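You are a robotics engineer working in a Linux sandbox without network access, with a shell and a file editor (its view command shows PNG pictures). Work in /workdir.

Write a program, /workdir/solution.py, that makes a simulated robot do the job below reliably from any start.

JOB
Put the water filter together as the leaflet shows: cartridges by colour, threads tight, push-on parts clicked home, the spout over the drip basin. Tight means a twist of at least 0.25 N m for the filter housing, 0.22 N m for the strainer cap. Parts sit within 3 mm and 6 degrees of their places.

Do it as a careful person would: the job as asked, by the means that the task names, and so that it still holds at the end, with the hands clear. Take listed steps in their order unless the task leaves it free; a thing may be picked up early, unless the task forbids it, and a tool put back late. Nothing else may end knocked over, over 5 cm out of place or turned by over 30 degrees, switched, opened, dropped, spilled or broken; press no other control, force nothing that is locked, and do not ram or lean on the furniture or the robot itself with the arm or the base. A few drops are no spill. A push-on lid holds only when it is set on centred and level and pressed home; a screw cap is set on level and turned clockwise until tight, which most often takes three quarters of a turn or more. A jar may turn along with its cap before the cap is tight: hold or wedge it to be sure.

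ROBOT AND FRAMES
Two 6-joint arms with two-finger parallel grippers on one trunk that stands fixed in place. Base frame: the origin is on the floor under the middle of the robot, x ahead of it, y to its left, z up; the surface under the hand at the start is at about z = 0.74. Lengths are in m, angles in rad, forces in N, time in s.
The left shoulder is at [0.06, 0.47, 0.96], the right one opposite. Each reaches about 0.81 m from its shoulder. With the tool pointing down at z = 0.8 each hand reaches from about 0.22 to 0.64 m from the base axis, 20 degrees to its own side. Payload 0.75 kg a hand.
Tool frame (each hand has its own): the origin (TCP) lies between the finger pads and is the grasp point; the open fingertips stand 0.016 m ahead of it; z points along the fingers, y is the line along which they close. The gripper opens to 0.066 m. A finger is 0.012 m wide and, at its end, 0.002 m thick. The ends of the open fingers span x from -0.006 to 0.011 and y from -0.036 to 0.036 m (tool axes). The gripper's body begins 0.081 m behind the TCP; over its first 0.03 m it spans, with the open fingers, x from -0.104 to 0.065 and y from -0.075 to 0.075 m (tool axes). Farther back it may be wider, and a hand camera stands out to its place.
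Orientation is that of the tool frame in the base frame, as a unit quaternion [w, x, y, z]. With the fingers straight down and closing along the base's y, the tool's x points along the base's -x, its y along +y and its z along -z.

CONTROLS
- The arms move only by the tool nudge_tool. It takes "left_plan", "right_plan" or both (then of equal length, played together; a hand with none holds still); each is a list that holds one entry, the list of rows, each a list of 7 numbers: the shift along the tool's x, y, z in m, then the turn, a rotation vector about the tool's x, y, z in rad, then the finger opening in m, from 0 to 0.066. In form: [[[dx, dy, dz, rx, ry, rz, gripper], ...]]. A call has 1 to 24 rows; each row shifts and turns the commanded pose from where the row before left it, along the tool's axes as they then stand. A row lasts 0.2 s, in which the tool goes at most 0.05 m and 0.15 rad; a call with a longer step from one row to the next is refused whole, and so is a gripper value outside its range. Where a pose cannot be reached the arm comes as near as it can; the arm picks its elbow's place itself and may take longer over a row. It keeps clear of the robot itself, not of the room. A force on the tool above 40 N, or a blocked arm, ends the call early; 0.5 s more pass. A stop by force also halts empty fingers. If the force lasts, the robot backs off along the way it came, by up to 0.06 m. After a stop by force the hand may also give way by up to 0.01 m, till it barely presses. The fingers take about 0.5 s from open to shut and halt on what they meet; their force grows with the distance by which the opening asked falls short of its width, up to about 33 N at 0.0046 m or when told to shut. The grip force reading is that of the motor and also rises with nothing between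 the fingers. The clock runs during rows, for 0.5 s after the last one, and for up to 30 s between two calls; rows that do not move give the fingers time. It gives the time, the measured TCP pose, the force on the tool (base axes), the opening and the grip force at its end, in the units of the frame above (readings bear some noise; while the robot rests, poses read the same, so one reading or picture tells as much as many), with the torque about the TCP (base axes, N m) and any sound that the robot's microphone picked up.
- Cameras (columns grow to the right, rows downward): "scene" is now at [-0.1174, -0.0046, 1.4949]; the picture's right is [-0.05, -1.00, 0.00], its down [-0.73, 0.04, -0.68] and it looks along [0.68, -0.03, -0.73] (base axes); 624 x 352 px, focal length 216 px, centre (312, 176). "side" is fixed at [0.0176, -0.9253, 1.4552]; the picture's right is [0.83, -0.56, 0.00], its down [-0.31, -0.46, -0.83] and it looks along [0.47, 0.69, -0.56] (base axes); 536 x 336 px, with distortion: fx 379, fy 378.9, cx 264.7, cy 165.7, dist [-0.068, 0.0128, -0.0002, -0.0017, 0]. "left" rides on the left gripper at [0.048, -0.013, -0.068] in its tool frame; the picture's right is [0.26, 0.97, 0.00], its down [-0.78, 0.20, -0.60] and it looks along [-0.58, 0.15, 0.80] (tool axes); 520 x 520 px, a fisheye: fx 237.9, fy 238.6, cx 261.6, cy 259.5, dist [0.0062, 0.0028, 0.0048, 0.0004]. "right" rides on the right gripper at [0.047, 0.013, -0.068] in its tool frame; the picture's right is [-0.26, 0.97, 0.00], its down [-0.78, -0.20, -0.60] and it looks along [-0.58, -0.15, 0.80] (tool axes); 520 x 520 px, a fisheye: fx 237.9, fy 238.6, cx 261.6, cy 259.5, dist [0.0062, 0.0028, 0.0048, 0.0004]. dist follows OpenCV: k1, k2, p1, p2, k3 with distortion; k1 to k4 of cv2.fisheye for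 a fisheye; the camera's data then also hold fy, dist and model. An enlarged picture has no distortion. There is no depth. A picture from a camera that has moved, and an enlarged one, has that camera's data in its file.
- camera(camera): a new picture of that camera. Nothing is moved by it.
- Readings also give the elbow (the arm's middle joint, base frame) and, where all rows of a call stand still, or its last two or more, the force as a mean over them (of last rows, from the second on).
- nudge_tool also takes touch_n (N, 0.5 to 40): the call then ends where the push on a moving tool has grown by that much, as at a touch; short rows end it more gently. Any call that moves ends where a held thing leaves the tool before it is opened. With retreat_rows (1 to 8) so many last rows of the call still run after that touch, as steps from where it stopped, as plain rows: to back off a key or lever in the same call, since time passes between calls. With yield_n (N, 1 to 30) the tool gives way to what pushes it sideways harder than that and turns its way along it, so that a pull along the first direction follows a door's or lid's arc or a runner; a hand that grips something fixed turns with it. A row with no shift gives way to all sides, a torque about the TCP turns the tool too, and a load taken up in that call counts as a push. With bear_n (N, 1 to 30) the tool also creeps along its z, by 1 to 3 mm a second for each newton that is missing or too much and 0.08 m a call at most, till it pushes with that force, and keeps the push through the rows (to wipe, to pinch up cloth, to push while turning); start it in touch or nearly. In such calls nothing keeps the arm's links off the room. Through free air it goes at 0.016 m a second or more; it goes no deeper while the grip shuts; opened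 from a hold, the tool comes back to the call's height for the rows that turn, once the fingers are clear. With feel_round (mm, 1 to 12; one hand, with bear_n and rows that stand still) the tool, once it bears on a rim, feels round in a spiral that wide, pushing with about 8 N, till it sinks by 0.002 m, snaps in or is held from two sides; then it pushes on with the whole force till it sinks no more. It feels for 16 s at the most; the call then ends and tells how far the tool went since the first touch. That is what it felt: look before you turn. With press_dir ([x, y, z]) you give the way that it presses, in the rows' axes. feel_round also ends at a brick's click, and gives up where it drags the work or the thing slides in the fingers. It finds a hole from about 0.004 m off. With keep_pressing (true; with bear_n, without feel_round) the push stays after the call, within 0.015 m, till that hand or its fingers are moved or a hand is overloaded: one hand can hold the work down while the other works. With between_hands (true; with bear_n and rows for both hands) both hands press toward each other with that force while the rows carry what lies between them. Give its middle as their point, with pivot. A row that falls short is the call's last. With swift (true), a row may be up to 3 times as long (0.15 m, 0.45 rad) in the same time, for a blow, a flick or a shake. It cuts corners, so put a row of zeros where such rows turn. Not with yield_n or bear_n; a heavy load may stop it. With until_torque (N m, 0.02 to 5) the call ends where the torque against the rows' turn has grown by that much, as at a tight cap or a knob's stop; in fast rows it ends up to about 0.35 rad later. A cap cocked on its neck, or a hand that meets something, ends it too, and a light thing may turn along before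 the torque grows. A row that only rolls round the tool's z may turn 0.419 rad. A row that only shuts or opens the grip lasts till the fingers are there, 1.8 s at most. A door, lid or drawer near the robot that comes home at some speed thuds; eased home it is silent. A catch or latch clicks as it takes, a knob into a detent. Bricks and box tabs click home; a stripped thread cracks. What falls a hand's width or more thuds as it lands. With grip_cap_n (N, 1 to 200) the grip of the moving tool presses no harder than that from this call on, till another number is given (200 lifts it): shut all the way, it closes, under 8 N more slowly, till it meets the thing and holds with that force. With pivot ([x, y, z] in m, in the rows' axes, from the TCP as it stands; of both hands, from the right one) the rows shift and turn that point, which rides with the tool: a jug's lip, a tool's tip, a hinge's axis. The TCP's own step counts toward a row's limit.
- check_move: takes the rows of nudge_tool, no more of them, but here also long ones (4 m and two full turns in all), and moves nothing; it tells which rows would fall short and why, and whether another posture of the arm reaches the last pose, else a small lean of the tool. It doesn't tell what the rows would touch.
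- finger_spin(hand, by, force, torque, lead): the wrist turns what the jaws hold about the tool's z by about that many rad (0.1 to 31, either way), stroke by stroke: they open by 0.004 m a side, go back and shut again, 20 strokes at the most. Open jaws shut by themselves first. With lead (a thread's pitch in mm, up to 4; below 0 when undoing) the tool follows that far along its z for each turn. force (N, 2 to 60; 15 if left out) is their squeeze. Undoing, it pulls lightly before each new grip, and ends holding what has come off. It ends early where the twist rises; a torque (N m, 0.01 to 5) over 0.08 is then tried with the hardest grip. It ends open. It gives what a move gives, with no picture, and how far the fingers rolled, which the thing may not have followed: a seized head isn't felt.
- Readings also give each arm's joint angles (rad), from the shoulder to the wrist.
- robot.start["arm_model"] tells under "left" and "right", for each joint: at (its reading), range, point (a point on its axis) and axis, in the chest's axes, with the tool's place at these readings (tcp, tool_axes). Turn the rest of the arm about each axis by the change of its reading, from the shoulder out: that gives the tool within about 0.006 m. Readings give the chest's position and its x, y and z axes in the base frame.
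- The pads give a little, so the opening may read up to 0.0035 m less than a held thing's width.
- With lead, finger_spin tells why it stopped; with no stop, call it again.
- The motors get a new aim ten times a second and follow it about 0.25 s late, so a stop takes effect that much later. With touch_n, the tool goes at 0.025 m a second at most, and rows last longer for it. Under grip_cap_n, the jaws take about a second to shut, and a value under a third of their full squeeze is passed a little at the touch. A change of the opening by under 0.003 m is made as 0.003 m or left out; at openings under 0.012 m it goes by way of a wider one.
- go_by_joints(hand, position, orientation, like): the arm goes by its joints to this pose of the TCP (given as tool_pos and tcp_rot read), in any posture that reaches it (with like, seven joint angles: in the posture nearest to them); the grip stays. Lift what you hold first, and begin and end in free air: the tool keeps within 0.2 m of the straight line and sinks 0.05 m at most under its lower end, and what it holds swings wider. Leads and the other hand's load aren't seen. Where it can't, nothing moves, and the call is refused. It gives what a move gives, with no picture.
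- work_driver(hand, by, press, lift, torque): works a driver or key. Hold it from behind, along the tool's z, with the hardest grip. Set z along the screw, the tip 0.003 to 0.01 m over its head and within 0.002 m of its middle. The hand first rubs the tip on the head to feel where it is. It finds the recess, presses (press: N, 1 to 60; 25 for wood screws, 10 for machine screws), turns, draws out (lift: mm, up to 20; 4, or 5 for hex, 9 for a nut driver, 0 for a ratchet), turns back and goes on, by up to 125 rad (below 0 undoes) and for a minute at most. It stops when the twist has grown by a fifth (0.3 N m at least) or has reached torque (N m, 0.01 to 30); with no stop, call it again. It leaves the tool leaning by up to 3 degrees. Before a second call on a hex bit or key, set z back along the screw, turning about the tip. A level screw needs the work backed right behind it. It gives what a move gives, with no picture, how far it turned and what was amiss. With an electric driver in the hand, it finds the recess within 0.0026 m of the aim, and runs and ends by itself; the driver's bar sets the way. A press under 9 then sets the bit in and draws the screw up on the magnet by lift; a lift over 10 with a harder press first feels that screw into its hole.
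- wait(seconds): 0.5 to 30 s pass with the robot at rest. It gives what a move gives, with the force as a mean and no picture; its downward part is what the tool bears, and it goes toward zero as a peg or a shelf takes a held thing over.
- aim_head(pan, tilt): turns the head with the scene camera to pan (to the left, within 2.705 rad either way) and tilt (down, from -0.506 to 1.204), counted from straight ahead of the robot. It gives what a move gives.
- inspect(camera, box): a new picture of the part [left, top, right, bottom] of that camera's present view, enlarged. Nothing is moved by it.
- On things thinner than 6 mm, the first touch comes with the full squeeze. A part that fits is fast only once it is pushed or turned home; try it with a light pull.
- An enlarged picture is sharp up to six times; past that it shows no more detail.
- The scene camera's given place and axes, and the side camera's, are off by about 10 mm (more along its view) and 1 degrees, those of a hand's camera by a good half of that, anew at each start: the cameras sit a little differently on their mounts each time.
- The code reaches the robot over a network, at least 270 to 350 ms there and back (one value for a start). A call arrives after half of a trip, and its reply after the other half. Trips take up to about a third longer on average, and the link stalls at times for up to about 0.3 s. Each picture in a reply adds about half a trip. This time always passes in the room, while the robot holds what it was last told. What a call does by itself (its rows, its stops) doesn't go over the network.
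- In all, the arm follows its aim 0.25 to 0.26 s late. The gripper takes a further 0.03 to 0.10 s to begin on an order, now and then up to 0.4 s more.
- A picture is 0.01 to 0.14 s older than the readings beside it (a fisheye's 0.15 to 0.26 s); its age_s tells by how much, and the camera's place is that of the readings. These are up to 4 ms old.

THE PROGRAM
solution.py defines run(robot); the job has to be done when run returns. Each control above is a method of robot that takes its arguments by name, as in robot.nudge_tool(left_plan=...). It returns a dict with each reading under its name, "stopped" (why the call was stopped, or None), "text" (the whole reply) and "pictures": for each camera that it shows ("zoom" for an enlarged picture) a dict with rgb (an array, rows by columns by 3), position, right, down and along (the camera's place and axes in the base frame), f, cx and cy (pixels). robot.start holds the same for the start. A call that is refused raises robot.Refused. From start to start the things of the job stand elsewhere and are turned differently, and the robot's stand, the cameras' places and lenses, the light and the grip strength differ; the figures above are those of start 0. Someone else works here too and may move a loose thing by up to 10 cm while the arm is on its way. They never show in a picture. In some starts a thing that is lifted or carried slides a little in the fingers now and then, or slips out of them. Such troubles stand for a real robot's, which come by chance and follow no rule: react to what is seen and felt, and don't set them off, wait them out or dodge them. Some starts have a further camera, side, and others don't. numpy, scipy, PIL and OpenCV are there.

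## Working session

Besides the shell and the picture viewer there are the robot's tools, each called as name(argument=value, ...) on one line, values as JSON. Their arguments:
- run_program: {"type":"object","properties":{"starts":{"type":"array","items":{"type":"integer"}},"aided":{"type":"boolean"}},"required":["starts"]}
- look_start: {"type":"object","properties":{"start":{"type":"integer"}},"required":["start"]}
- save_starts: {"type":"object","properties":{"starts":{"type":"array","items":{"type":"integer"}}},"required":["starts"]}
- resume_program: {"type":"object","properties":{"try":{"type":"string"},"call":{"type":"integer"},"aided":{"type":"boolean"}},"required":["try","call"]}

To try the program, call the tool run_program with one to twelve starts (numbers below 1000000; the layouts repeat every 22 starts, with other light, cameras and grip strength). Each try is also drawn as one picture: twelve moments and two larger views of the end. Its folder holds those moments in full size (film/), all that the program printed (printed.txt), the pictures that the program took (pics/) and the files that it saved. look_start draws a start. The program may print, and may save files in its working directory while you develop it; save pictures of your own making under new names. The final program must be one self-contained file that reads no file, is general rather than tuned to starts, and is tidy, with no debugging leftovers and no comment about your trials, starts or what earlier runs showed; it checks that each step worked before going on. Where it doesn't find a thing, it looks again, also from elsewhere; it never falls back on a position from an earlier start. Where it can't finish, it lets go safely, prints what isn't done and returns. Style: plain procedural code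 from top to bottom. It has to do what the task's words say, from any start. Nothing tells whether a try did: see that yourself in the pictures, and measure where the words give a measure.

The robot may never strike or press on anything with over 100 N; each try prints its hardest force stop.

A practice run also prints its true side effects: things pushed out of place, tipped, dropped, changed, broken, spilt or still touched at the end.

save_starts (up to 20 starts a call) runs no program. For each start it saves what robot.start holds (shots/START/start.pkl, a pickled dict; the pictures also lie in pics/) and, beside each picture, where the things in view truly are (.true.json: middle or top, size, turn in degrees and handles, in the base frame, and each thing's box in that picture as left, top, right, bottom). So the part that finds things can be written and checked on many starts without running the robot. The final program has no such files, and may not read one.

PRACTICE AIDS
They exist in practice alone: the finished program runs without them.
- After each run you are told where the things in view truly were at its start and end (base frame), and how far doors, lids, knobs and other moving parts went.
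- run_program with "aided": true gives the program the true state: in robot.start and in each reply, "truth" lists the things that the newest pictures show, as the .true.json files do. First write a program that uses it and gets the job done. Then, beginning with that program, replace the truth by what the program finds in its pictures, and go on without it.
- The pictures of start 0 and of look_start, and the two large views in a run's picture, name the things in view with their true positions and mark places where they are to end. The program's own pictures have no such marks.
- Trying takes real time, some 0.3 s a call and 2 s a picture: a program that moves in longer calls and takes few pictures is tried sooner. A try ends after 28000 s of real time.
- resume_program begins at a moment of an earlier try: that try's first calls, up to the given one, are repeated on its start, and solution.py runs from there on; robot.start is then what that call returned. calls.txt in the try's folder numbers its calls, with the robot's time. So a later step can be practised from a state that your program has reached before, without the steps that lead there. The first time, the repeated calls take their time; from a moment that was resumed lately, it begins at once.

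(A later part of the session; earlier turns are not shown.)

```bash
cd /workdir; cat src/g_plan.py src/k_run.py; cat src/c_things.py
```

```text
# ---------------------------------------------------------------- planning: postures, grips and ways

ROOM = dict(parts=[])
BACK_OFF, LIFT, REGRIP_COST = 0.055, 0.04, 6
LOWEST, HIGHEST = np.array([-2.9, -1.7, 0.52, -2.7, 0.22, -2.9]), np.array([2.9, 1.185, 2.95, 2.7, 2.08, 2.9])
SPARE = np.array([0, 0.025, 0.15, 0.25, 0.1, 0.1])


def leaning(azimuth, lean):
    """The tool's axes when it points down and, by lean, outwards along azimuth."""
    return rot_z(azimuth) @ rot_y(-lean) @ DOWNWARD


def rest_angles(hand):
    return solve_chain(hand, pose([0.27, -0.62 * SIDE[hand], 1.1], leaning(-35 * DEG * SIDE[hand], 0)))


def strain(angles, lenient=False):
    """How awkward postures are; infinite where the arm cannot take them. Plans keep a margin that a lenient check gives up."""
    _, _, elbow, forearm, wrist, roll = np.moveaxis(angles, -1, 0)
    fine = ((angles > LOWEST - lenient * SPARE) & (angles < HIGHEST + lenient * SPARE)).all(-1)
    cost = (np.maximum(1 - elbow, 0) / 0.35) ** 2 + (np.maximum(0.55 - wrist, 0) / 0.22) ** 2 + (forearm / 1.8) ** 2 + (roll / 2.8) ** 4
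    return np.where(fine, cost, np.inf)


def within_reach(hand, T):
    """Angles for pose T, drawn in towards the shoulder and stood more upright as far as it takes."""
    inward = unit((shoulder(hand) - T[:3, 3]) * [1, 1, 0])
    tried = [(shift + 0.12 * share, pose(T[:3, 3] + shift * inward, turn(share * turn_vector(turn_onto(T[:3, 2], -UP))) @ T[:3, :3]))
             for shift in np.arange(-0.06, 0.4, 0.01) for share in (0, 0.25, 0.5, 1)]
    angles = angles_for(hand, np.array([T for _, T in tried]))
    return angles[np.argmin(np.array([abs(change) for change, _ in tried]) + 0.01 * strain(angles))]


def shape_of(part):
    return moved(part["T"], SHAPES[part["kind"]])


def whereabouts(part):
    """Where a part is or, if it has gone missing, where it last was; None if it was never seen."""
    return part["last"] if part["T"] is None else part["T"]


def stand_of(kind):
    return next((part for part in ROOM["parts"] if part["kind"] == STAND.get(kind) and part["T"] is not None), None)


def rests_on(stand, part):
    if stand is None or STAND.get(part["kind"]) != stand["kind"] or whereabouts(part) is None:
        return False
    return any(np.linalg.norm((whereabouts(stand) @ T - whereabouts(part))[:3, 3]) < 0.012 for T in ON_STAND[part["kind"]])


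def surroundings(*left_out):
    """The solids of everything on the table, but for some parts and what the hands hold."""
    held = [arm["holds"] for arm in ARMS.values()]
    parts = [part for part in ROOM["parts"] if part["T"] is not None and not any(part is other for other in [*left_out, *held])]
    return TRUNK + moved(ROOM["base"], BASE) + [solid for part in parts for solid in shape_of(part)]


def clearance(tools, balls, solids, floor=TABLE_TOP):
    """For each of a stack of poses, how far the balls that ride with it stay from the solids and the table."""
    points = apply(tools, balls[:, :3])
    flat = points.reshape(-1, 3)
    gap = flat[:, 2] - floor
    for s in solids:
        near = np.flatnonzero(np.sum((flat - s["T"][:3, 3]) ** 2, 1) < (bulk(s) + 0.075) ** 2)
        gap[near] = np.minimum(gap[near], distance_to([s], flat[near]))
    return (gap.reshape(points.shape[:2]) - balls[:, 3]).min(1)


def part_balls(kind, T=np.eye(4)):
    """Points on a part's surface, as balls of no size."""
    return np.pad(apply(T, surface_points(kind)), ((0, 0), (0, 1)))


def opening_for(width):
    return min(width + 0.018, WIDE_OPEN)


@functools.cache
def grips(kind):
    """All ways to grip a part: the tool's poses in the part's frame, the widths, and which are fit for mounting."""
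    found = []
    for middle, closing, width, depth, for_mounting in grip_lines(kind):
        across = UP if abs(closing[2]) < 0.5 else np.eye(3)[0]
        for sign in (1, -1)[:1 + (len(spins(kind)) == 1)]:
            axes = np.stack([np.cross(sign * closing, -across), sign * closing, -across], 1)
            leans = np.arange(-180, 180, 7.5) * DEG
            to_low_corner = np.clip(leans / (15 * DEG), -1, 1)[:, None] * [0.003 * (kind == "ring"), 0, 0]
            tools = pose(middle, axes @ rot_y(leans)) @ pose([-FINGER_X, 0, -depth] + to_low_corner)
            balls = hand_balls(opening_for(width))
            room = np.min([clearance(tools @ pose([0, 0, -back]), balls, SHAPES[kind], -1) for back in (0, 0.015, 0.03, BACK_OFF)], 0)
            body = np.min([clearance(tools @ pose([0, 0, -back]), balls[20:], SHAPES[kind], -1) for back in (0, 0.03, BACK_OFF)], 0)
            found += [(T, width, for_mounting) for T in tools[(room > 0.003) & (body > (0.012 if kind == "spout" else 0))]]
    return [np.array(column) for column in zip(*found)]


def tool_costs(hand, tools, width, solids, rise, lenient=False):
    """What it costs to have the tool at each of these poses, to lift it by rise and to back it off with open fingers."""
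    cost, margin = np.full(len(tools), np.inf), -0.003 if lenient else 0.002
    some = (tools[:, 2, 2] < -0.1) & (abs(tools[:, 2, 1]) < 0.87)
    cost[some] = sum(share * strain(angles_for(hand, T), lenient) for share, T in
                     ((1, tools[some]), (0.3, tools[some] @ pose([0, 0, -BACK_OFF])), (0.5, shifted(tools[some], rise * UP))))
    some = np.isfinite(cost)
    if some.any():
        at, balls = tools[some], hand_balls(opening_for(width))
        tips = clearance(at, balls[:8], solids)
        body = np.min([clearance(at, balls[8:], solids), clearance(shifted(at, rise / 2 * UP), balls, solids)]
                      + [clearance(at @ pose([0, 0, -back]), balls, solids) for back in (BACK_OFF / 2, BACK_OFF)], 0)
        cost[some] += ((np.arccos(np.minimum(-at[:, 2, 2], 1)) / (45 * DEG)) ** 3 + 6 * at[:, 2, 1] ** 2 + 2 * np.maximum(at[:, 2, 0], 0) ** 0.5
                       + np.where((tips > margin - 0.0055) & (body > margin), (np.maximum(0.016 - body, 0) / 0.008) ** 2, np.inf))
    return cost


def grip_costs(hand, kind, T, solids, wanted, rise=LIFT):
    """What each of the wanted grips costs with the part at T, at its best spin; and the tool's pose for it."""
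    tools, widths, _ = grips(kind)
    tools = T @ pose(R=rot_z(spins(kind))) @ tools[:, None]
    cost = np.full(tools.shape[:2], np.inf)
    for width in np.unique(widths[wanted]):
        some = wanted & (widths == width)
        cost[some] = tool_costs(hand, tools[some].reshape(-1, 4, 4), width, solids, rise).reshape(some.sum(), -1)
    return cost.min(1), tools[np.arange(len(cost)), cost.argmin(1)]


def seat_of(part):
    return ROOM["base"] @ part["seat"]


def seatings(part):
    """The poses in which a part may be put on, each with its cost: spout and elbow can be swivelled once they are on."""
    yaws = dict(spout=(0, 30, 60, 90), elbow=(0, -45, 45, 90)).get(part["kind"], (0,))
    return [(seat_of(part) @ pose(R=rot_z(yaw * DEG)), (2.5 + abs(yaw) / 45) * (yaw != 0)) for yaw in yaws]


def headroom(part):
    """How high over its seat a part is brought in."""
    return HEADROOM.get(part["kind"], part["sink"] + 0.03)


def lift_for(part):
    """How far a part is lifted when it is taken: right off its seat if it is on there."""
    on_seat = "seat" in part and np.linalg.norm((part["T"] - seat_of(part))[:2, 3]) < 0.02
    return max(headroom(part), LIFT) if on_seat else LIFT


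def upright(T):
    return T[2, 2] > 0.9


def resting_places(kind, lying, solids):
    """Free places where a part can be set down between two grips, standing or lying."""
    ways = [T[:3, :3] for T in ways_to_rest(kind, lying)[::(6 if kind == "spout" else 3) if lying else 2]]
    count = 1 if lying else 8 if len(ways) == 1 else 3
    places = []
    for R in ways:
        spots = shifted(on_table(kind, R), grid_of(np.arange(0.24, 0.6, 0.03), np.arange(-0.42, 0.43, 0.03)))
        free = clearance(spots, part_balls(kind), solids, -1)
        worth = np.minimum(free, 0.06) - 0.1 * np.hypot(spots[:, 0, 3] - 0.36, spots[:, 1, 3])
        chosen = []
        for k in np.argsort(-worth):
            if free[k] > 0.02 and len(chosen) < count and all(np.linalg.norm(spots[k, :3, 3] - T[:3, 3]) > 0.07 for T in chosen):
                chosen.append(spots[k])
        places += chosen
    return places


def plan_grip(part):
    """The next move of a part: the hand, the tool's pose, the grip's width, where to set it down (None: on its seat), the cost."""
    kind, solids = part["kind"], surroundings(part)
    if kind == "ring" and stand_of(kind) is not None:
        solids = solids + moved(stand_of(kind)["T"], RIB_ENDS)
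    _, widths, for_mounting = grips(kind)
    here, tools = [np.array(column) for column in zip(*[grip_costs(hand, kind, part["T"], solids, widths > 0, lift_for(part)) for hand in SIDE])]
    onward = np.min([[grip_costs(hand, kind, T, solids, for_mounting, headroom(part))[0] + extra for hand in SIDE]
                     for T, extra in seatings(part)], 0)
    via, places = np.full(onward.shape, -1), []
    if (here + onward).min() > (100 if kind == "spout" else REGRIP_COST + 1):
        places = resting_places(kind, False, solids) + ([] if upright(part["T"]) else resting_places(kind, True, solids))
        useful = np.isfinite(here).any(0) | np.isfinite(onward).any(0) | for_mounting
        there = np.array([[grip_costs(hand, kind, T, solids, useful)[0] for hand in SIDE] for T in places])
        for _ in range(2 if places else 0):
            through = there + (there + onward).min((1, 2), keepdims=True) + REGRIP_COST
            via = np.where(through.min(0) < onward, through.argmin(0), via)
            onward = np.minimum(onward, through.min(0))
    best = np.unravel_index(np.argmin(here + onward), here.shape)
    if np.isinf(here[best] + onward[best]):
        return None
    return list(SIDE)[best[0]], tools[best], widths[best[1]], places[via[best]] if via[best] >= 0 else None, (here + onward)[best]


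def plan_rescue(part, coming):
    """If solids that are still to come would make a part hard to take: the hand, the tool's pose, the width and a better place."""
    kind, solids = part["kind"], surroundings(part)
    widths = grips(kind)[1]
    later = min(grip_costs(hand, kind, part["T"], solids + coming, widths > 0)[0].min() for hand in SIDE)
    if later < 10:
        return None
    here, tools = [np.array(column) for column in zip(*[grip_costs(hand, kind, part["T"], solids, widths > 0) for hand in SIDE])]
    places = resting_places(kind, False, solids + coming) + ([] if upright(part["T"]) else resting_places(kind, True, solids + coming))
    if not places or here.min() > later - 3:
        return None
    cost = here + np.array([[grip_costs(hand, kind, T, solids + coming, np.isfinite(here).any(0))[0] for hand in SIDE] for T in places])
    place, side, grip = np.unravel_index(cost.argmin(), cost.shape)
    return (list(SIDE)[side], tools[side, grip], widths[grip], places[place]) if np.isfinite(cost.min()) else None


def way_clearance(hand, path, solids):
    """How far the hand, what it holds and the forearm stay from everything along a path of angles."""
    arm = ARMS[hand]
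    balls = hand_balls(max(arm["gap"], arm["opening"]))
    if arm["holds"] is not None:
        balls = np.vstack([balls, part_balls(arm["holds"]["kind"], arm["grip"])])
    joints = chain(hand, path)[1] + arm["faults"][12:15]
    forearm = pose(joints[:, 3], np.eye(3)), pose((joints[:, 3] + joints[:, 2]) / 2, np.eye(3))
    return np.min([clearance(true_pose(hand, path), balls, solids)]
                  + [clearance(T, np.array([[0, 0, 0, 0.045]]), solids) for T in forearm], 0)


def plan_way(hand, goal):
    """Joint angles to pass on the way to the angles goal: straight there if that is clear, else over the top."""
    start, solids = ARMS[hand]["angles"], surroundings()
    ends = true_pose(hand, np.array([start, goal]))
    ways = [[start, goal]]
    for height in (0.86, 0.92, 0.98, 1.05, 1.12):
        for inward in (0, 0.1):
            over = [within_reach(hand, shifted(T, max(height - T[2, 3], 0) * UP + inward * unit((shoulder(hand) - T[:3, 3]) * [1, 1, 0])))
                    for T in ends]
            ways += [[start, over[0], goal], [start, over[1], goal], [start, *over, goal]]
    at_ends = np.minimum(way_clearance(hand, np.array([start, goal]), solids), 0.03)
    best = (-np.inf, None)
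    for way in ways:
        path = np.vstack([np.linspace(a, b, int(abs(b - a).max() / 0.06) + 8) for a, b in zip(way, way[1:])])
        places = true_pose(hand, path)[:, :3, 3]
        wanted = np.min([np.minimum(end + 0.3 * np.linalg.norm(places - T[:3, 3], axis=1), 0.03) for end, T in zip(at_ends, ends)], 0)
        short = (way_clearance(hand, path, solids) - wanted).min()
        if short > -0.002:
            return way
        best = max(best, (short, way), key=lambda option: option[0])
    return best[1]


def travel(robot, hand, angles):
    """Takes the hand to these angles, clear of everything; the other arm makes way first."""
    for other in ARMS:
        if other != hand:
            park(robot, other)
    way = plan_way(hand, angles)
    pace = 1.0 if ARMS[hand]["holds"] is None else 0.8
    return follow(robot, hand, np.vstack([joint_line(hand, a, b, pace) for a, b in zip(way, way[1:]) if abs(b - a).max() > 1e-4]))


def park(robot, hand):
    if abs(ARMS[hand]["angles"] - rest_angles(hand)).max() < 0.1:
        return
    way = plan_way(hand, rest_angles(hand))
    follow(robot, hand, np.vstack([joint_line(hand, a, b) for a, b in zip(way, way[1:])]), rest=0)
    settle_aim(robot, hand, rest_angles(hand))
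# ---------------------------------------------------------------- the job


def set_task(part, step):
    _, place, height, yaw, sink = step
    part.update(seat=pose([*place, height], rot_z(yaw * DEG)), sink=sink, clicks=HEARD["clicks"])
    return part


def loose_parts(kind):
    return [part for part in ROOM["parts"] if part["kind"] == kind and not part["on"]]


def easiest_part(robot, step):
    """Of the loose parts that will do for a step, the one that is the easiest to bring."""
    parts = [set_task(part, step) for part in loose_parts(step[0])]
    seen = [part for part in parts if part["T"] is not None]
    if len(seen) < 2:
        return (seen + parts)[0]
    plans = [plan_grip(part) for part in seen]
    return seen[np.argmin([np.inf if plan is None else plan[4] for plan in plans])]


def clear_the_way(robot, steps):
    """Moves parts to the front of the table that the cartridges and housings, once they are on, would bar the way to."""
    if any(part["T"] is None and part["kind"] not in FIXTURES for part in ROOM["parts"]):
        survey(robot)
    tall = [(kind, solid) for kind, place, height, _, _ in steps if height > 0.05
            for solid in moved(ROOM["base"] @ pose([*place, height]), SHAPES[kind])]
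    for part in ROOM["parts"]:
        kind = part["kind"]
        if part["T"] is None or part["on"] or kind in (*FIXTURES, "spout") or np.linalg.norm((part["T"] - ROOM["base"])[:2, 3]) > 0.3:
            continue
        earlier = [solid for other, solid in tall if other != "housing" or SEARCH_ORDER.index(kind) > SEARCH_ORDER.index("carbon") or kind == "housing"]
        for _ in range(3):
            plan = plan_rescue(part, earlier) if part["T"] is not None or find_again(robot, part) else None
            if plan is None:
                break
            if take(robot, *plan[:1], part, *plan[1:3]):
                put_down(robot, plan[0], plan[3])


def get_ready(robot):
    """Parks the arms, finds the base and the parts, and learns how the arms really stand."""
    meet_arms(robot)
    for hand, arm in ARMS.items():
        follow(robot, hand, joint_line(hand, arm["angles"], rest_angles(hand)), rest=0)
        settle_aim(robot, hand, rest_angles(hand))
    if not (find_base(robot) or find_base(robot)):
        return False
    ROOM["parts"] = [dict(kind=kind, T=None, last=None, on=False, level=True, missed=[])
                     for kind in (*FIXTURES, *[step[0] for step in ORDER])]
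    survey(robot)
    for hand in ARMS:
        learnt = learn_arm(robot, hand) or learn_arm(robot, hand)
        park(robot, hand)
        if not learnt:
            return False
    return True


def finish_up(robot):
    """Sets down what a hand still holds and takes both hands clear."""
    for hand, arm in ARMS.items():
        if arm["holds"] is not None:
            put_down(robot, hand)
        park(robot, hand)


def run(robot):
    steps = list(ORDER)
    if get_ready(robot):
        while steps:
            if steps[0] in (ORDER[3], ORDER[6]):
                clear_the_way(robot, steps)
            if not mount_part(robot, easiest_part(robot, steps[0])):
                break
            steps.pop(0)
        finish_up(robot)
    if steps:
        print("Not done:", ", ".join(step[0] for step in steps))
# ---------------------------------------------------------------- the things of the job

COLOURS = dict(unknown=(np.nan,) * 3, chrome=(np.nan,) * 3, table=(76, 52, 34), wood=(128, 92, 50), white=(168, 164, 159),
               grey=(74, 74, 76), black=(27, 26, 24), orange=(162, 78, 23), blue=(31, 67, 127), red=(125, 27, 22),
               gauze=(45, 32, 24), clear=(76, 86, 90), carbon=(39, 38, 38), slotted=(82, 82, 84), finger=(26, 25, 25),
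               steel=(112, 112, 116))

TABLE_TOP = 0.74
PLATE_TOP = 0.774
TABLE = [box(0.4, 0.85, 0.70, TABLE_TOP - 0.002, "table", (0.6, 0))]
TRUNK = [box(0.1, 0.7, 0.5, 0.89, "unknown", (0.08, 0))]

# The base's own frame lies on its plate under the middle neck, x away from the robot and y to the left.
NECKS = [(0, 0.0855), (0, 0), (0, -0.0855)]
INLET, WELL, STEM, OUTLET, FRAME = (-0.0866, 0.1055), (-0.0866, 0.0252), (-0.0867, -0.0855), (0.0179, -0.181), (-0.0698, -0.1812)
BASE = [box(0.0786, 0.1777, TABLE_TOP - PLATE_TOP, 0, "white", (-0.0355, -0.0466)),
        cyl(0.0046, 0, 0.0157, "grey", INLET), cyl(0.0125, 0, 0.0217, "grey", WELL, 0.0088),
        cyl(0.004, 0, 0.013, "chrome", STEM), cyl(0.004, 0.013, 0.014, "steel", STEM, top=0.003),
        cyl(0.0068, 0, 0.0188, "chrome", OUTLET), cyl(0.0068, 0.0188, 0.02, "steel", OUTLET, top=0.0056),
        box(0.0333, 0.0333, 0, 0.004, "grey", FRAME, 0.03)]
for neck, colour in zip(NECKS, ("orange", "black", "blue")):
    BASE += [cyl(0.036, 0, 0.0002, colour, neck, 0.0307), cyl(0.0233, 0, 0.0141, "grey", neck),
             cyl(0.0059, 0.0141, 0.034, colour, neck)]
BASE = [dict(solid, shaded=True) for solid in BASE]

PORT = pose([0, 0, 0.009], rot_y(np.pi / 2))
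SHAPES = dict(
    ring=[cyl(0.029, -0.002, 0.002, "black", hole=0.0243)],
    housing=[cyl(0.029, -0.065, -0.051, "white", hole=0.0241), cyl(0.0278, -0.051, 0.04, "clear", hole=0.0241),
             *capped(0.0285, 0.04, 0.045, 0.002, "white"), *capped(0.0188, 0.045, 0.065, 0.0013, "white")],
    gauze=[*capped(0.008, 0.006, 0.0165, 0.0008, "red"), cyl(0.0079, -0.0165, 0.006, "gauze")],
    cap=capped(0.0176, -0.0142, 0.0142, 0.0018, "grey"),
    knob=capped(0.0161, -0.0112, 0.0114, 0.003, "blue"),
    elbow=[cyl(0.011, -0.018, 0, "white", hole=0.005), *capped(0.0095, 0, 0.018, 0.002, "white"),
           cyl(0.008, 0, 0.0176, "white", frame=PORT), cyl(0.0064, 0.0176, 0.0206, "blue", frame=PORT)],
    basin=[box(0.029, 0.029, -0.01, 0.01, "grey", hole=0.0261), box(0.028, 0.028, -0.01, 0.001, "grey", hole=0.022),
           box(0.028, 0.028, -0.01, -0.007, "grey")],
    grid=[box(0.025, 0.025, -0.0105, -0.0075, "slotted"), *capped(0.006, -0.0075, 0.0105, 0.0015, "chrome")]
    + [box(0.001, 0.009, -0.0075, -0.0074, "black", (x, 0), frame=pose(R=rot_z(k * np.pi / 2))) for k in range(4) for x in (0.012, 0.017, 0.022)])
NECK_LINE = np.array([(0, 0, 0.0316), (0, 0, 0.1267), (0.0042, 0, 0.1422), (0.0155, 0, 0.1535), (0.031, 0, 0.1577), (0.0663, 0, 0.1577),
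                      (0.0756, 0, 0.1552), (0.0823, 0, 0.1484), (0.0848, 0, 0.1392), (0.0848, 0, 0.1137)])
SHAPES["spout"] = [cyl(0.0125, 0, 0.0291, "chrome", hole=0.006), cyl(0.0125, 0.0291, 0.0316, "steel", top=0.01)] + [
    cyl(0.0053, 0, np.linalg.norm(b - a), "chrome", frame=pose(a, rot_y(heading((b - a)[[2, 0]])))) for a, b in zip(NECK_LINE, NECK_LINE[1:])]
for name, ends, middle in (("sediment", "orange", "white"), ("carbon", "black", "carbon"), ("membrane", "blue", "white")):
    SHAPES[name] = [cyl(0.018, -0.044, -0.022, ends), cyl(0.0176, -0.022, 0.0286, middle), *capped(0.018, 0.0286, 0.044, 0.0018, ends)]

# The leaflet, the stands that the rings and the spout come on, and where those parts rest on their stands.
FIXTURES = ("leaflet", "board", "block")
SHAPES["leaflet"] = [box(0.003, 0.213, 0, 0.305, "white", frame=pose(R=rot_y(0.55)))]
SHAPES["board"] = [box(0.0416, 0.117, 0, 0.005, "wood")] + [box(0.035, 0.006, 0.005, 0.017, "wood", (0, y)) for y in (-0.078, 0, 0.078)]
SHAPES["block"] = [box(0.069, 0.036, 0, 0.0146, "wood")]
RIB_ENDS = [box(0.004, 0.007, 0.005, 0.03, "wood", (x, y)) for x in (-0.032, 0.032) for y in (-0.078, 0, 0.078)]
STAND = dict(ring="board", spout="block")
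ON_STAND = dict(ring=[pose([0, y, 0.019]) for y in (0.078, 0, -0.078)],
                spout=[pose(R=rot_z(yaw)) @ pose([-0.0333, 0, 0.0152], rot_y(0.046)) for yaw in (0, np.pi)])

# The leaflet's order: each part with its place on the base, the height and the turn with which it comes to rest there,
# and how far it sinks from where it first meets its seat.
ORDER = ([("ring", neck, 0.002, 0, 0.015) for neck in NECKS]
         + [(kind, neck, 0.059, 0, 0.0195) for kind, neck in zip(("sediment", "carbon", "membrane"), NECKS)]
         + [("housing", NECKS[k], 0.078, 0, 0.002) for k in (1, 0, 2)]
         + [("gauze", WELL, 0.0165, 0, 0.0217), ("cap", WELL, 0.029, 0, 0.007), ("knob", STEM, 0.012, 0, 0.013),
            ("elbow", INLET, 0.019, 90, 0.015), ("basin", FRAME, 0.01, 0, 0.004), ("grid", FRAME, 0.0215, 0, 0.009),
            ("spout", OUTLET, 0.001, 180, 0.019)])
CLICKED = ("knob", "elbow", "spout")

# The threads: their pitch, how far the part sinks till it is tight, and the twist to turn it to, well over the least that counts.
THREADS = dict(housing=(0.0033, 0.009, 0.36), cap=(0.002, 0.006, 0.32))

# Rings and housings pass over a peg or a cartridge on their way down, so they are brought in higher than the rest.
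HEADROOM = dict(ring=0.045, housing=0.102)

# ---------------------------------------------------------------- the hand

FINGER_X, FINGER_END, WIDE_OPEN = 0.0033, 0.016, 0.066
DOWNWARD = np.diag([-1.0, 1.0, -1.0])


def fingertips(gap):
    return [box(0.0096, 0.0002, 0, 0.028, "finger", flare=(0.318, 0),
                frame=pose([FINGER_X, side * gap / 2, FINGER_END], rot_x(np.pi + side * 0.08))) for side in (1, -1)]


def fingers(gap):
    """What the fingers hide from the hand's camera."""
    return fingertips(gap) + [box(0.022, 0.0105, 0.018, 0.09, "unknown", flare=(0.32, 0.24),
                                  frame=pose([FINGER_X, side * gap / 2, FINGER_END], rot_x(np.pi + side * 0.27)))
                              for side in (1, -1)]


def hand_balls(gap):
    """Balls (x, y, z, radius) that stand for the hand in the tool's frame: the fingers first, then the rest."""
    finger = [(0.0145, 0.004, 0.0015), (0.009, 0.005, 0.0025), (0.002, 0.006, 0.0037), (-0.007, 0.007, 0.0052),
              (-0.018, 0.009, 0.007), (-0.031, 0.011, 0.01), (-0.046, 0.012, 0.014), (-0.064, 0.012, 0.015)]
    balls = [(FINGER_X + a * x, b * (gap / 2 + r), z, r) for z, x, r in finger for a in (-1, 1) for b in (-1, 1)]
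    balls += [(x, y, -0.09, 0.016) for x in (-0.01, 0.01) for y in (-0.062, -0.03, 0, 0.03, 0.062)]
    balls += [(0.053, y, -0.081, 0.013) for y in (-0.013, 0.013)] + [(-0.08, y, -0.117, 0.026) for y in (-0.01, 0.01)]
    balls += [(-0.045, 0, -0.11, 0.025), (0, 0, -0.125, 0.04), (0, 0, -0.165, 0.036), (0, 0, -0.2, 0.04)]
    return np.array(balls)


def grip_lines(kind):
    """Where a part can be gripped: middle, closing direction, width, how far along the fingers, and if fit for mounting."""
    x, y, z = np.eye(3)
    if kind == "ring":
        return [(0 * z, y, 0.058, 0.0135, True)]
    if kind == "housing":
        return [(0.0565 * z, y, 0.038, 0.008, True), (0.022 * z, y, 0.055, 0.003, False), (0 * z, y, 0.055, 0.003, False)]
    if kind == "gauze":
        return [(0.011 * z, y, 0.016, 0.0115, True)]
    if kind == "cap":
        return [(0.004 * z, y, 0.035, 0.007, True)]
    if kind == "knob":
        return [(0.003 * z, y, 0.032, 0.009, True)]
    if kind == "basin":
        return [(0.003 * z, y, 0.058, 0.011, True)]
    if kind == "grid":
        return [(0.004 * z, rot_z(a * DEG) @ y, 0.012, 0.011, True) for a in range(0, 90, 15)]
    if kind == "elbow":
        return [(0.009 * z + 0.0055 * x, x, 0.030, 0.011, True), (0 * z, z, 0.035, 0.011, False), (0.008 * z, y, 0.019, 0.011, True)]
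    if kind == "spout":
        return [(h * z, rot_z(a * DEG) @ y, w, 0.005, True) for h, w in ((0.019, 0.025), (0.042, 0.0106)) for a in range(0, 180, 10)]
    return [(0.031 * z, y, 0.036, 0.003, True), (0.01 * z, y, 0.035, 0.003, True)]


def spins(kind):
    """The turns about its own axis that leave a part looking the same."""
    return np.arange(0, 360, dict(basin=90, grid=90, elbow=360, spout=360, board=180, block=180).get(kind, 10)) * DEG


@functools.cache
def surface_points(kind):
    """Points spread over a part's surface."""
    points = outline(SHAPES[kind], np.array([1.0, 0.3, 0.2]))[0]
    return points[np.unique(np.rint(points / 0.011), axis=0, return_index=True)[1]]


def on_table(kind, R):
    """The pose of a part that rests on the table, turned by R, over the origin."""
    return pose((TABLE_TOP - apply(pose(R=R), outline(SHAPES[kind], UP)[0])[:, 2].min()) * UP, R)


@functools.cache
def ways_to_rest(kind, lying):
    """The poses in which a thing can stand or lie on the table."""
    if kind == "leaflet":
        return [on_table(kind, rot_z(yaw * DEG)) for yaw in range(-30, 31, 5) if not lying]
    if not lying:
        tilts = [] if kind == "spout" else [np.eye(3)]
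    elif kind in ("elbow", "spout"):
        tilts = [rot_x(side * (96 if kind == "elbow" else 93) * DEG) for side in (1, -1)]
    else:
        tilts = [] if kind in ("ring", "basin", "grid", *FIXTURES) else [rot_y(90 * DEG)]
    yaws = np.arange(0, 360 if lying else 360 // len(spins(kind)), dict(spout=7.5, board=6, block=10).get(kind, 15)) * DEG
    return [on_table(kind, rot_z(yaw) @ R) for R in tilts for yaw in yaws]
```

```bash
cd /workdir; cat src/f_find.py src/h_survey.py; cat tools/plantest.py
```

```text
# ---------------------------------------------------------------- finding things by their colours

CLASSES = [name for name in COLOURS if name != "unknown"]


def colour_space(rgb):
    logs = np.log(np.float32(rgb) + 6)
    return np.stack([logs.mean(-1), logs[..., 0] - logs[..., 1], logs[..., 1] - logs[..., 2]], -1)


def balanced(view):
    """A view with its exposure and colour cast set right by the table, or by the white plate where no table shows."""
    pixels = view["image"][view["usable"] > 0][::7]
    tones = colour_space(pixels)
    brown = pixels[(abs(tones[:, 1] - 0.33) < 0.2) & (abs(tones[:, 2] - 0.33) < 0.2)]
    if len(brown) > 0.08 * len(pixels):
        gain = COLOURS["table"] / np.median(brown, 0)
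    else:
        gain = COLOURS["white"] / np.percentile(pixels, 80, 0)
    return dict(view, image=np.float32(view["image"] * gain))


def classify(view):
    """Adds to a balanced view how well each pixel fits each class of colour."""
    tones = colour_space(view["image"])
    fits = []
    for name in CLASSES:
        off = tones - colour_space(COLOURS[name])
        leeway = 0.08 + 0.0014 * np.ptp(COLOURS[name]) + 100 / np.max(COLOURS[name]) ** 2
        fits.append(np.exp(-0.5 * (off[..., 0] / np.where(off[..., 0] > 0, 0.25, 0.4)) ** 2
                           - 0.5 * (off[..., 1] ** 2 + off[..., 2] ** 2) / leeway ** 2))
    fits = np.nan_to_num(np.stack(fits, -1))
    view["fits"] = fits / (fits.max(-1, keepdims=True) + 0.01)
    view["fits"][..., CLASSES.index("chrome")] = 1 - view["fits"][..., CLASSES.index("table")]
    return view


def classes_of(solids):
    return np.array([CLASSES.index(s["colour"]) if s["colour"] in CLASSES else -1 for s in solids] + [-1])


def template(solids, eye, size=26):
    """Points on the visible faces of solids and just beside them: place, class, sign and weight."""
    centre = np.mean([s["T"][:3, 3] for s in solids], 0)
    R = turn_onto(UP, unit(centre - eye))
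    corners = (outline(solids, eye)[0] - eye) @ R
    low, high = (corners[:, :2] / corners[:, 2:]).min(0), (corners[:, :2] / corners[:, 2:]).max(0)
    pitch = np.sqrt(np.prod(high - low)) / size
    grid = np.stack(np.meshgrid(*[np.arange(a - 2 * pitch, b + 2.5 * pitch, pitch) for a, b in zip(low, high)], [1.0]), -1)[:, :, 0]
    rays = unit(grid.reshape(-1, 3)) @ R.T
    depth, index, _ = cast(solids, eye, rays)
    away, (rows, columns) = distance_transform_edt((index < 0).reshape(grid.shape[:2]), return_indices=True)
    away, nearest = away.ravel(), (rows * grid.shape[1] + columns).ravel()
    kinds = classes_of(solids)[index[nearest]]
    keep = (kinds >= 0) & ((away == 0) | (abs(away - 2) < 0.5))
    kinds, inside = kinds[keep], away[keep] == 0
    weight = np.where(inside, np.bincount(kinds, inside)[kinds].clip(1) ** -0.5, 1.0)
    weight = np.where(inside, 0.65 * weight / weight[inside].sum(), 0.35 / max((~inside).sum(), 1))
    return eye + rays[keep] * depth[nearest][keep, None], kinds, inside, weight


def class_fits(view, points, kinds):
    """How well a view fits these classes at these points, and whether it shows the points."""
    pixels = np.rint(project(view, points)).astype(int)
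    columns, rows = pixels[..., 0].clip(0, view["usable"].shape[1] - 1), pixels[..., 1].clip(0, view["usable"].shape[0] - 1)
    return view["fits"][rows, columns, kinds], view["usable"][rows, columns] > 0


def agreement(view, pattern, shifts):
    """How well a template fits a view, from 0 to 1, at each of some shifts."""
    points, kinds, inside, weight = pattern
    fits, shown = class_fits(view, points + shifts[:, None], kinds)
    return np.where(shown, np.where(inside, fits, 1 - fits), np.where(inside, 0.4, 0.8)) @ weight / weight.sum()


def colour_match(view, solids, others):
    """How well the colours of solids fit a view where others leave them in sight, and how much of them only they explain."""
    eye = view["T"][:3, 3]
    points, kinds, inside, weight = template(solids, eye)
    depth, index, _ = cast(others, eye, unit(points - eye))
    fits, shown = class_fits(view, points, kinds)
    shown &= depth > np.linalg.norm(points - eye, axis=1) - 0.012
    behind = classes_of(others)[index]
    explained = class_fits(view, points, behind)[0] * (behind >= 0)
    match = np.average(np.where(inside, fits, np.maximum(1 - fits, explained)), weights=weight * shown * (inside | (behind >= 0)) + 1e-9)
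    return match, np.average(fits * shown * (1 - explained), weights=weight * inside)


def grid_of(xs, ys):
    return np.stack(np.meshgrid(xs, ys, [0.0]), -1).reshape(-1, 3)


def search(view, solids, ways, places, cell_size=0.16):
    """Tries solids in each of some poses at each of some places; gives the best fits, as score and pose, the best first."""
    found = []
    cells = np.floor(places[:, :2] / cell_size) @ [1, 100]
    for cell in np.unique(cells):
        middle = places[cells == cell].mean(0)
        shifts = places[cells == cell] - middle
        for T in ways:
            pattern = template(moved(shifted(T, middle), solids), view["T"][:3, 3])
            few = np.searchsorted(np.cumsum(pattern[3]), (np.arange(24) + 0.5) / 24 * pattern[3].sum())
            likely = shifts[np.argsort(-agreement(view, [column[few] for column in pattern[:3]] + [np.ones(24)], shifts))[:20]]
            scores = agreement(view, pattern, likely)
            found.append((scores.max(), shifted(T, middle + likely[scores.argmax()])))
    return sorted(found, key=lambda option: -option[0])


def verify(view, solids, T, others, tilt=0.01, expected=True):
    """Lays solids that are about at T on a view's edges. Returns how convincing that is, from 0 to about 1, and their pose.

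    Chrome has faint edges and takes on the colours round it, so where it is expected its outline is enough.
    """
    chrome = solids[0]["colour"] == "chrome"
    tilt, size = max(tilt, 0.03 * chrome), max(bulk(solid) for solid in solids)
    reach = int(np.clip((0.008 + 0.1 * size) * view["f"][0] / np.linalg.norm((T - view["T"])[:3, 3]), 6, 32))
    freedom = np.diag([0.004, 0.004, 0.0012 + 0.03 * tilt, tilt, tilt, 0.12])
    motion, share, count, _ = fit([view], moved(T, solids), others, T[:3, 3], freedom, reach)
    match, telling = colour_match(view, moved(motion @ T, solids), others)
    edges = min((share / 0.52) ** 2 if chrome else share / 0.75, 1.1) * min(count / 12, 1)
    colours = np.clip(2 * match - (0.5 if chrome else 0.8), 0, 1.1) * min(telling / 0.3, 1)
    return edges * max(colours, 0.7 * (chrome and expected)), motion @ T


def unexplained(view, known):
    """A view with those pixels left out of use that show known solids."""
    usable = view["usable"].copy()
    for solid, kind in zip(known, classes_of(known)):
        points = outline([solid], view["T"][:3, 3])[0]
        points = points[in_view(view, points)]
        if len(points) > 8 and solid["colour"] not in ("table", "wood"):
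            hull = cv2.convexHull(np.int32(project(view, points)))
            x, y, width, height = cv2.boundingRect(hull)
            window = np.s_[y:y + height, x:x + width]
            covered = cv2.fillConvexPoly(np.zeros_like(usable[window]), hull - [x, y], 1) > 0
            usable[window][covered & ((kind < 0) | (view["fits"][window][..., kind] > 0.3))] = 0
    return dict(view, usable=usable)


def spot(view, solids, ways, places, others, tilt=0.01):
    """Where solids most convincingly are, of some poses at some places: how convincing it is, and their pose."""
    found, tried = [(0.0, None)], []
    for score, T in search(unexplained(view, others), solids, ways, places):
        if len(tried) == 8 or score < 0.55:
            break
        if sum(np.linalg.norm((T - other)[:3, 3]) < 0.025 for other in tried) < 4:
            tried.append(T)
            found.append(verify(view, solids, T, others, tilt, False))
    return max(found, key=lambda option: option[0])
# ---------------------------------------------------------------- getting to know the room and the arms

BASE_MIDDLE = np.array([-0.035, -0.04, 0])


def scene_view(picture):
    view = make_view(picture)
    view["T"] = ROOM["scene_error"] @ view["T"]
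    return view


def scene_closely(robot, point, focal=900):
    """An enlarged picture from the head's camera round a point."""
    lens = ROOM["scene_lens"]
    size = np.array(lens["usable"].shape[::-1])
    half = size * lens["f"][0] / focal / 2
    middle = np.clip(project(lens, point), half, size - half)
    return scene_view(robot.inspect(camera="scene", box=np.append(middle - half, middle + half).tolist())["pictures"]["zoom"])


def find_base(robot):
    """Finds the base and, since it stands level on the table, sets the head's camera right by it."""
    robot.aim_head(pan=0, tilt=0.87)
    ROOM["scene_error"] = np.eye(4)
    lens = ROOM["scene_lens"] = classify(balanced(scene_view(robot.camera(camera="scene")["pictures"]["scene"])))
    ways = [pose(PLATE_TOP * UP, rot_z(yaw * DEG)) for yaw in range(-20, 21, 5)]
    for _, T in search(lens, BASE, ways, grid_of(np.arange(0.33, 0.79, 0.008), np.arange(-0.31, 0.31, 0.008)))[:6]:
        view = scene_closely(robot, apply(T, BASE_MIDDLE), 1000)
        motion, share, _, _ = fit([view], moved(T, BASE), TABLE, apply(T, BASE_MIDDLE), free_motions(0.012, 0.025), 32, 4)
        if share > 0.5:
            seen, eye = motion @ T, view["T"][:3, 3]
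            ray = turn_onto(seen[:3, 2], UP) @ (seen[:3, 3] - eye)
            ROOM["base"] = pose(eye + ray * (PLATE_TOP - eye[2]) / ray[2], levelled(seen)[:3, :3])
            ROOM["home"], ROOM["scene_error"] = ROOM["base"], ROOM["base"] @ inv(seen)
            lens["T"] = ROOM["scene_error"] @ lens["T"]
            return True
    return False


def hide_dark(view):
    """Leaves the broad dark patches of a picture, which are the robot's own, out of use."""
    dark = cv2.morphologyEx(np.uint8(view["image"].max(2) < 55), cv2.MORPH_OPEN, np.ones((19, 19), np.uint8))
    return dict(view, usable=view["usable"] * (1 - cv2.dilate(dark, np.ones((13, 13), np.uint8))))


def learn_mount(hand, views):
    """Finds how the camera sits on the hand from where it shows the fingertips."""
    arm = ARMS[hand]
    merged = dict(views[0], T=arm["told_mount"], image=np.mean([view["image"] for view in views], 0))
    backdrop = [box(3, 3, 0.3, 0.4, "white")]
    guesses = [pose(0.005 * merged["T"][:3, :3] @ shift) for shift in itertools.product((-2, -1, 0, 1, 2), (-2, -1, 0, 1, 2), (-1, 1))]
    fits = [(fit([merged], moved(T, fingertips(arm["gap"])), backdrop, np.zeros(3), 0.006 * np.eye(6)[:3], 20), T) for T in guesses]
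    (motion, share, _, _), T = max(fits, key=lambda result: result[0][1])
    arm["mount"] = inv(motion @ T) @ arm["told_mount"]
    return share


def sight_base(hand, view, doubt):
    """Finds the base in a picture from a hand and keeps the camera's place by it, to learn the arm's faults from."""
    arm = ARMS[hand]
    camera = true_pose(hand, view["angles"]) @ mount(hand)
    view = dict(view, T=camera)
    others = TABLE + moved(true_pose(hand, view["angles"]), fingers(arm["gap"]))
    freedom = free_motions(0.002 + 0.2 * doubt, doubt)
    ticks = [0] if doubt < 0.03 else [-0.06, 0, 0.06]
    guesses = [turned_about(camera[:3, 3], turn(camera[:3, :3] @ [a, b, 0])) for a in ticks for b in ticks]
    fits = [(fit([view], moved(T @ ROOM["base"], BASE), others, camera[:3, 3], freedom, 24, 4), T) for T in guesses]
    (motion, share, count, information), T = max(fits, key=lambda result: result[0][1] * result[0][2] ** 0.5)
    if share < 0.55 or count < 120:
        return False
    spread = freedom.T @ np.linalg.inv(information + 0.01 * np.eye(6)) @ freedom * 4 + free_motions(0.001, 0.0035) ** 2
    arm["sightings"].append((view["angles"], inv(motion @ T) @ camera, np.linalg.inv(np.linalg.cholesky(spread))))
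    learn_faults(hand)
    return True


def learn_arm(robot, hand):
    """Looks at the base from several postures, to learn how the hand and its camera really stand."""
    middle, views = apply(ROOM["base"], BASE_MIDDLE), []
    for swing, lean, roll in ((0, 5, 0), (-35, 20, 0), (-25, 42, 20), (0, 38, 0), (25, 42, -20), (35, 20, 0), (0, 15, 45), (0, 15, -45)):
        azimuth = heading(middle - shoulder(hand)) + swing * DEG
        place = middle + rot_z(azimuth) @ [-0.075 - 0.0008 * lean, 0, 0.18]
        angles = within_reach(hand, pose(place, leaning(azimuth, lean * DEG) @ rot_z(roll * DEG)))
        follow(robot, hand, joint_line(hand, ARMS[hand]["angles"], angles), rest=2)
        views.append(look(robot, hand))
    if learn_mount(hand, views) < 0.4:
        return False
    for _ in range(2):
        views = [view for view in views if not sight_base(hand, hide_dark(view), 0.05 if len(ARMS[hand]["sightings"]) < 2 else 0.015)]
    return len(ARMS[hand]["sightings"]) >= 4




# ---------------------------------------------------------------- finding the parts

PLAIN, CONVINCING = 0.75, 0.45
SEARCH_ORDER = [*FIXTURES, "ring", "spout", "sediment", "membrane", "housing", "carbon", "basin", "grid", "knob", "cap", "elbow", "gauze"]


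def mosaic(tiles):
    """One view made of enlarged pictures from one camera."""
    centre = np.max([tile["c"] for tile in tiles], 0)
    size = np.max([centre - tile["c"] + tile["usable"].shape[::-1] for tile in tiles], 0).astype(int)
    whole = dict(tiles[0], c=centre, image=np.zeros((size[1], size[0], 3), np.float32), usable=np.zeros(size[::-1], np.uint8))
    for tile in map(balanced, tiles):
        shift = np.column_stack([np.eye(2), centre - tile["c"]])
        inside = cv2.warpAffine(tile["usable"], shift, size, flags=cv2.INTER_NEAREST) > 0
        whole["image"][inside], whole["usable"][inside] = cv2.warpAffine(tile["image"], shift, size)[inside], 1
    return whole


def view_table(robot):
    """The whole table, enlarged, as the head's camera sees it with both arms out of the way."""
    for hand in ARMS:
        park(robot, hand)
    lens = ROOM["scene_lens"]
    size = np.array(lens["usable"].shape[::-1]) * lens["f"][0] / 950
    corners = project(lens, [(0.22, 0, TABLE_TOP), (0.56, -0.06, TABLE_TOP), (0.88, 0, TABLE_TOP + 0.1)])
    middle = np.array([corners[1, 0], corners[::2, 1].mean()])
    middles = [middle + 0.98 * size * [column, row] for column in (-1, 0, 1) for row in (-0.5, 0.5)]
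    return classify(mosaic([scene_view(robot.inspect(camera="scene", box=[*(m - size / 2), *(m + size / 2)])["pictures"]["zoom"])
                            for m in middles]))


def worth_a_look(part, places, within):
    """Which places lie within a distance of where a part last was, and have not twice turned out to be empty."""
    last = pose() if part["last"] is None else part["last"]
    distances = [np.linalg.norm(places[..., :2] - T[:2, 3], axis=-1) for T in (last, *part["missed"])]
    return (distances[0] < within) & (sum(distance < 0.015 for distance in distances[1:]) < 2)


def places_to_search(view, part, others, within):
    """The free places on the table, the base's plate or a stand at which a view shows something that may be the part."""
    step = dict(ring=0.0025, leaflet=0.01).get(part["kind"], 0.004)
    places = grid_of(np.arange(0.18, 0.9, step), np.arange(-0.74, 0.64, step))
    places = places[worth_a_look(part, places, within)]
    stands = [shape_of(stand)[0] for stand in map(stand_of, STAND) if stand is not None and part["kind"] not in FIXTURES]
    for slab in moved(ROOM["base"], BASE[:1]) + stands:
        top = slab["T"][2, 3] + slab["half"][2]
        places[distance_to([slab], places + (top - 0.001) * UP) < 0, 2] = top - TABLE_TOP
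    points = places + (TABLE_TOP + 0.012) * UP
    shown = in_view(view, points) if len(points) else []
    if part["kind"] == "ring" or not any(shown):
        return places[shown]
    busy = cv2.dilate(np.uint8(view["fits"][..., CLASSES.index("table")] < 0.3), np.ones((9, 9), np.uint8))
    shown &= sample(busy, project(view, points)[:, None], cv2.INTER_NEAREST)[:, 0] > 0
    return places[shown][distance_to(others, points[shown]) > 0.005]


def likely_poses(part, within):
    """Where to look for a part first: where it last was, on its stand and, if it was lost near its seat, on that."""
    kind, last, stand = part["kind"], part["last"], stand_of(part["kind"])
    likely = [] if stand is None else [stand["T"] @ T for T in ON_STAND[kind]]
    if last is not None:
        likely.append(last)
        if "seat" in part and np.linalg.norm((seat_of(part) - last)[:2, 3]) < 0.06:
            likely += [pose(seat_of(part)[:3, 3] + share * part["sink"] * UP, levelled(last)[:3, :3]) for share in (0, 0.5, 1)]
    taken = [other["T"][:3, 3] for other in ROOM["parts"] if other["kind"] == kind and other["T"] is not None and other is not part]
    return [T for T in likely if worth_a_look(part, T[:3, 3], within) and not any(np.linalg.norm(T[:3, 3] - p) < 0.03 for p in taken)]


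def find_part(view, part, others, within=2.0):
    """Looks for a part in a view: where it is likely to be, then all round. Returns how convincing that is, and the pose."""
    kind, last, tilt = part["kind"], part["last"], 0.01 if part["level"] else 0.1
    solids = SHAPES[kind]
    if kind == "board":
        rings = ON_STAND["ring"] if last is None else [inv(last) @ whereabouts(ring) for ring in ROOM["parts"] if rests_on(part, ring)]
        solids = solids + [solid for T in rings for solid in moved(T, SHAPES["ring"])]
    found = [(0.0, None)] + [verify(view, solids, T, others, tilt) for T in likely_poses(part, within)]
    near = np.arange(-0.024, 0.025, 0.003)
    if last is not None and not part["missed"] and max(score for score, _ in found) < PLAIN:
        found.append(spot(view, solids, [shifted(last, -last[:3, 3] * [1, 1, 0])], grid_of(last[0, 3] + near, last[1, 3] + near), others, tilt))
    for lying in (True, False) if kind in ("housing", "elbow") else (False, True):
        if max(score for score, _ in found) < (CONVINCING if kind == "spout" else PLAIN):
            found.append(spot(view, solids, ways_to_rest(kind, lying), places_to_search(view, part, others, within), others, tilt))
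    return max(found, key=lambda option: option[0])


def find_parts(view, parts, hidden=()):
    """Looks for these parts, the plainest first, and once more for those that the others may have been hiding."""
    for needed in (PLAIN, CONVINCING):
        for part in sorted(parts, key=lambda part: SEARCH_ORDER.index(part["kind"])):
            if part["T"] is None:
                score, T = find_part(view, part, TABLE + surroundings() + list(hidden))
                if score > (CONVINCING if part["kind"] in (*FIXTURES, "spout") else needed):
                    part.update(T=T, last=T)


def shift_base(T):
    """Notes that the base, with all that is on it, has slid to about T."""
    level = pose([*T[:2, 3], PLATE_TOP], rot_z(heading(T[:3, 0])))
    for part in ROOM["parts"]:
        if part["on"]:
            part["T"] = level @ inv(ROOM["base"]) @ part["T"]
    ROOM["base"] = level


def seek_base(view, others, within):
    """Looks for the base, with what is on it, round where it was. Returns its pose, None if the view doesn't show it."""
    load = [solid for part in ROOM["parts"] if part["on"] for solid in moved(inv(ROOM["base"]), shape_of(part))]
    ticks = np.arange(-within, within, 0.005)
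    ways = [pose(PLATE_TOP * UP, rot_z(yaw * DEG) @ ROOM["base"][:3, :3]) for yaw in range(-15, 16, 3)]
    score, T = spot(view, BASE + load, ways, grid_of(*ROOM["base"][:2, 3, None] + ticks), others)
    return T if score > CONVINCING else None


def survey(robot):
    """Looks over the table for all loose things. One that is hidden now is taken to be where it was."""
    view = view_table(robot)
    base = seek_base(view, TABLE, 0.13)
    if base is not None and np.linalg.norm((base - ROOM["base"])[:3, 3]) > 0.004:
        shift_base(base)
    loose = [part for part in ROOM["parts"] if not part["on"]]
    before = [part["T"] for part in loose]
    for part, T in zip(loose, before):
        if T is not None and verify(view, SHAPES[part["kind"]], T, TABLE + surroundings(part))[0] < CONVINCING:
            part.update(T=None, last=T, level=part["kind"] in FIXTURES)
    find_parts(view, loose)
    for part, T in zip(loose, before):
        if part["T"] is None and T is not None:
            part.update(T=T, level=True)


def find_again(robot, part):
    """Looks for a part that is not where it was: with the head's camera, then with the hands' from over the table."""
    survey(robot)
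    spots = [(x, y) for x in (0.42, 0.62) for y in (-0.45, -0.15, 0.15, 0.42)] + [(0.76, y) for y in (-0.4, -0.1, 0.15, 0.4)]
    last = ROOM["base"] if part["last"] is None else part["last"]
    for x, y in sorted(spots, key=lambda at: np.linalg.norm(last[:2, 3] - at)):
        if part["T"] is not None:
            break
        hand = "left" if y > 0 else "right"
        azimuth = heading([x, y, 0] - shoulder(hand))
        ARMS[hand]["opening"] = WIDE_OPEN
        travel(robot, hand, within_reach(hand, pose([x, y, 1.02] - 0.13 * rot_z(azimuth)[:, 0], leaning(azimuth, 0))))
        view = classify(balanced(look(robot, hand)))
        find_parts(view, [part], moved(view["tool"], fingers(WIDE_OPEN)))
    return part["T"] is not None
exec(open('/workdir/tools/dev.py').read()); exec(open('/workdir/tools/truthparts.py').read())
sys.path.insert(0,'tools'); from truthtab import things
import time
for h in SIDE: ARMS[h]=dict(faults=FAULT_USUAL,holds=None)
bases=pickle.load(open('/workdir/view/bases.pkl','rb'))
d=lambda hand,T:'%d/%d'%(np.arccos(-T[2,2])/DEG,wrap(heading(T[:3,2])-heading(T[:3,3]-shoulder(hand)))/DEG)+('' if T[2,0]<0.01 else '^')
def survey(robot): pass
def take(robot,hand,part,at,width):
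    print('   rescue',part['kind'],np.round(part['T'][:2,3],2),hand,d(hand,at),end=''); ARMS[hand]['part']=part; return True
def put_down(robot,hand,place):
    print(' to',np.round(place[:3,3],2)); ARMS[hand]['part']['T']=place
for s in map(int,sys.argv[2:]):
    ROOM['base']=pose([*bases[s][:2,3],PLATE_TOP],bases[s][:3,:3]); truth_room(things(s)); print('--- layout',s,np.round(ROOM['base'][:2,3],2),len(ROOM['parts']),flush=True)
    for i,job in enumerate(ORDER):
        if not loose_parts(job[0]): print('missing',job[0]); continue
        t0=time.time()
        if i in (3,6): clear_the_way(None,ORDER[i:])
        part=easiest_part(None,job); line=job[0].ljust(9)+'%.2f,%.2f'%tuple(part['T'][:2,3]); worst=0
        for k in range(4):
            plan=plan_grip(part)
            if plan is None: line+=' NO PLAN'; worst=99; break
            hand,T,w,place,_=plan; c1=tool_costs(hand,T[None],w,surroundings(part),LIFT)[0]
            ARMS[hand].update(holds=part,grip=inv(T)@part['T'],width=w); rise=headroom(part) if place is None else LIFT
            goal=best_pose(hand,seatings(part) if place is None else [(place,0)],rise); T2=goal@inv(ARMS[hand]['grip']); c2=tool_costs(hand,T2[None],w,surroundings(),rise)[0]; ARMS[hand]['holds']=None
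            line+=' | %s w%d %s (%.1f) > %s (%.1f)'%(hand[0],w*1e3,d(hand,T),c1,d(hand,T2),c2)+('' if place is None else ' @%.2f,%.2f'%tuple(place[:2,3])); worst=max(worst,c1,c2)
            part['T']=goal
            if place is None: break
        if worst==99: part['T']=seat_of(part)
        while len(spins(job[0]))==1 and abs(turn_left(part))>0.04:
            p=widest_swing(part,turn_left(part)); line+=' swivel %d:'%(turn_left(part)/DEG)+('NONE' if p is None else '%d %s'%(len(p[2])-1,d(p[0],ROOM['base']@p[2][0])))
            if p is None: worst=99; break
            part['T']=ROOM['base']@p[2][-1]@inv(ROOM['base']@p[2][0])@part['T']
        part['T']=seat_of(part); part['on']=True
        if job[0] in THREADS:
            p=widest_swing(part,-144*DEG); line+=' swing '+('NONE' if p is None else '%s %d %s'%(p[0][0],8*(len(p[2])-1),d(p[0],ROOM['base']@p[2][0]))); worst=max(worst,99*(p is None or len(p[2])<6))
        if job[0] in CLICKED:
            p=pressing_pose(part); line+=' press '+('NONE' if p is None else p[0][0]+' '+d(p[0],ROOM['base']@p[1])); worst=max(worst,99*(p is None))
        if worst>float(sys.argv[1]): print(line,' %.0fs'%(time.time()-t0),flush=True)
```

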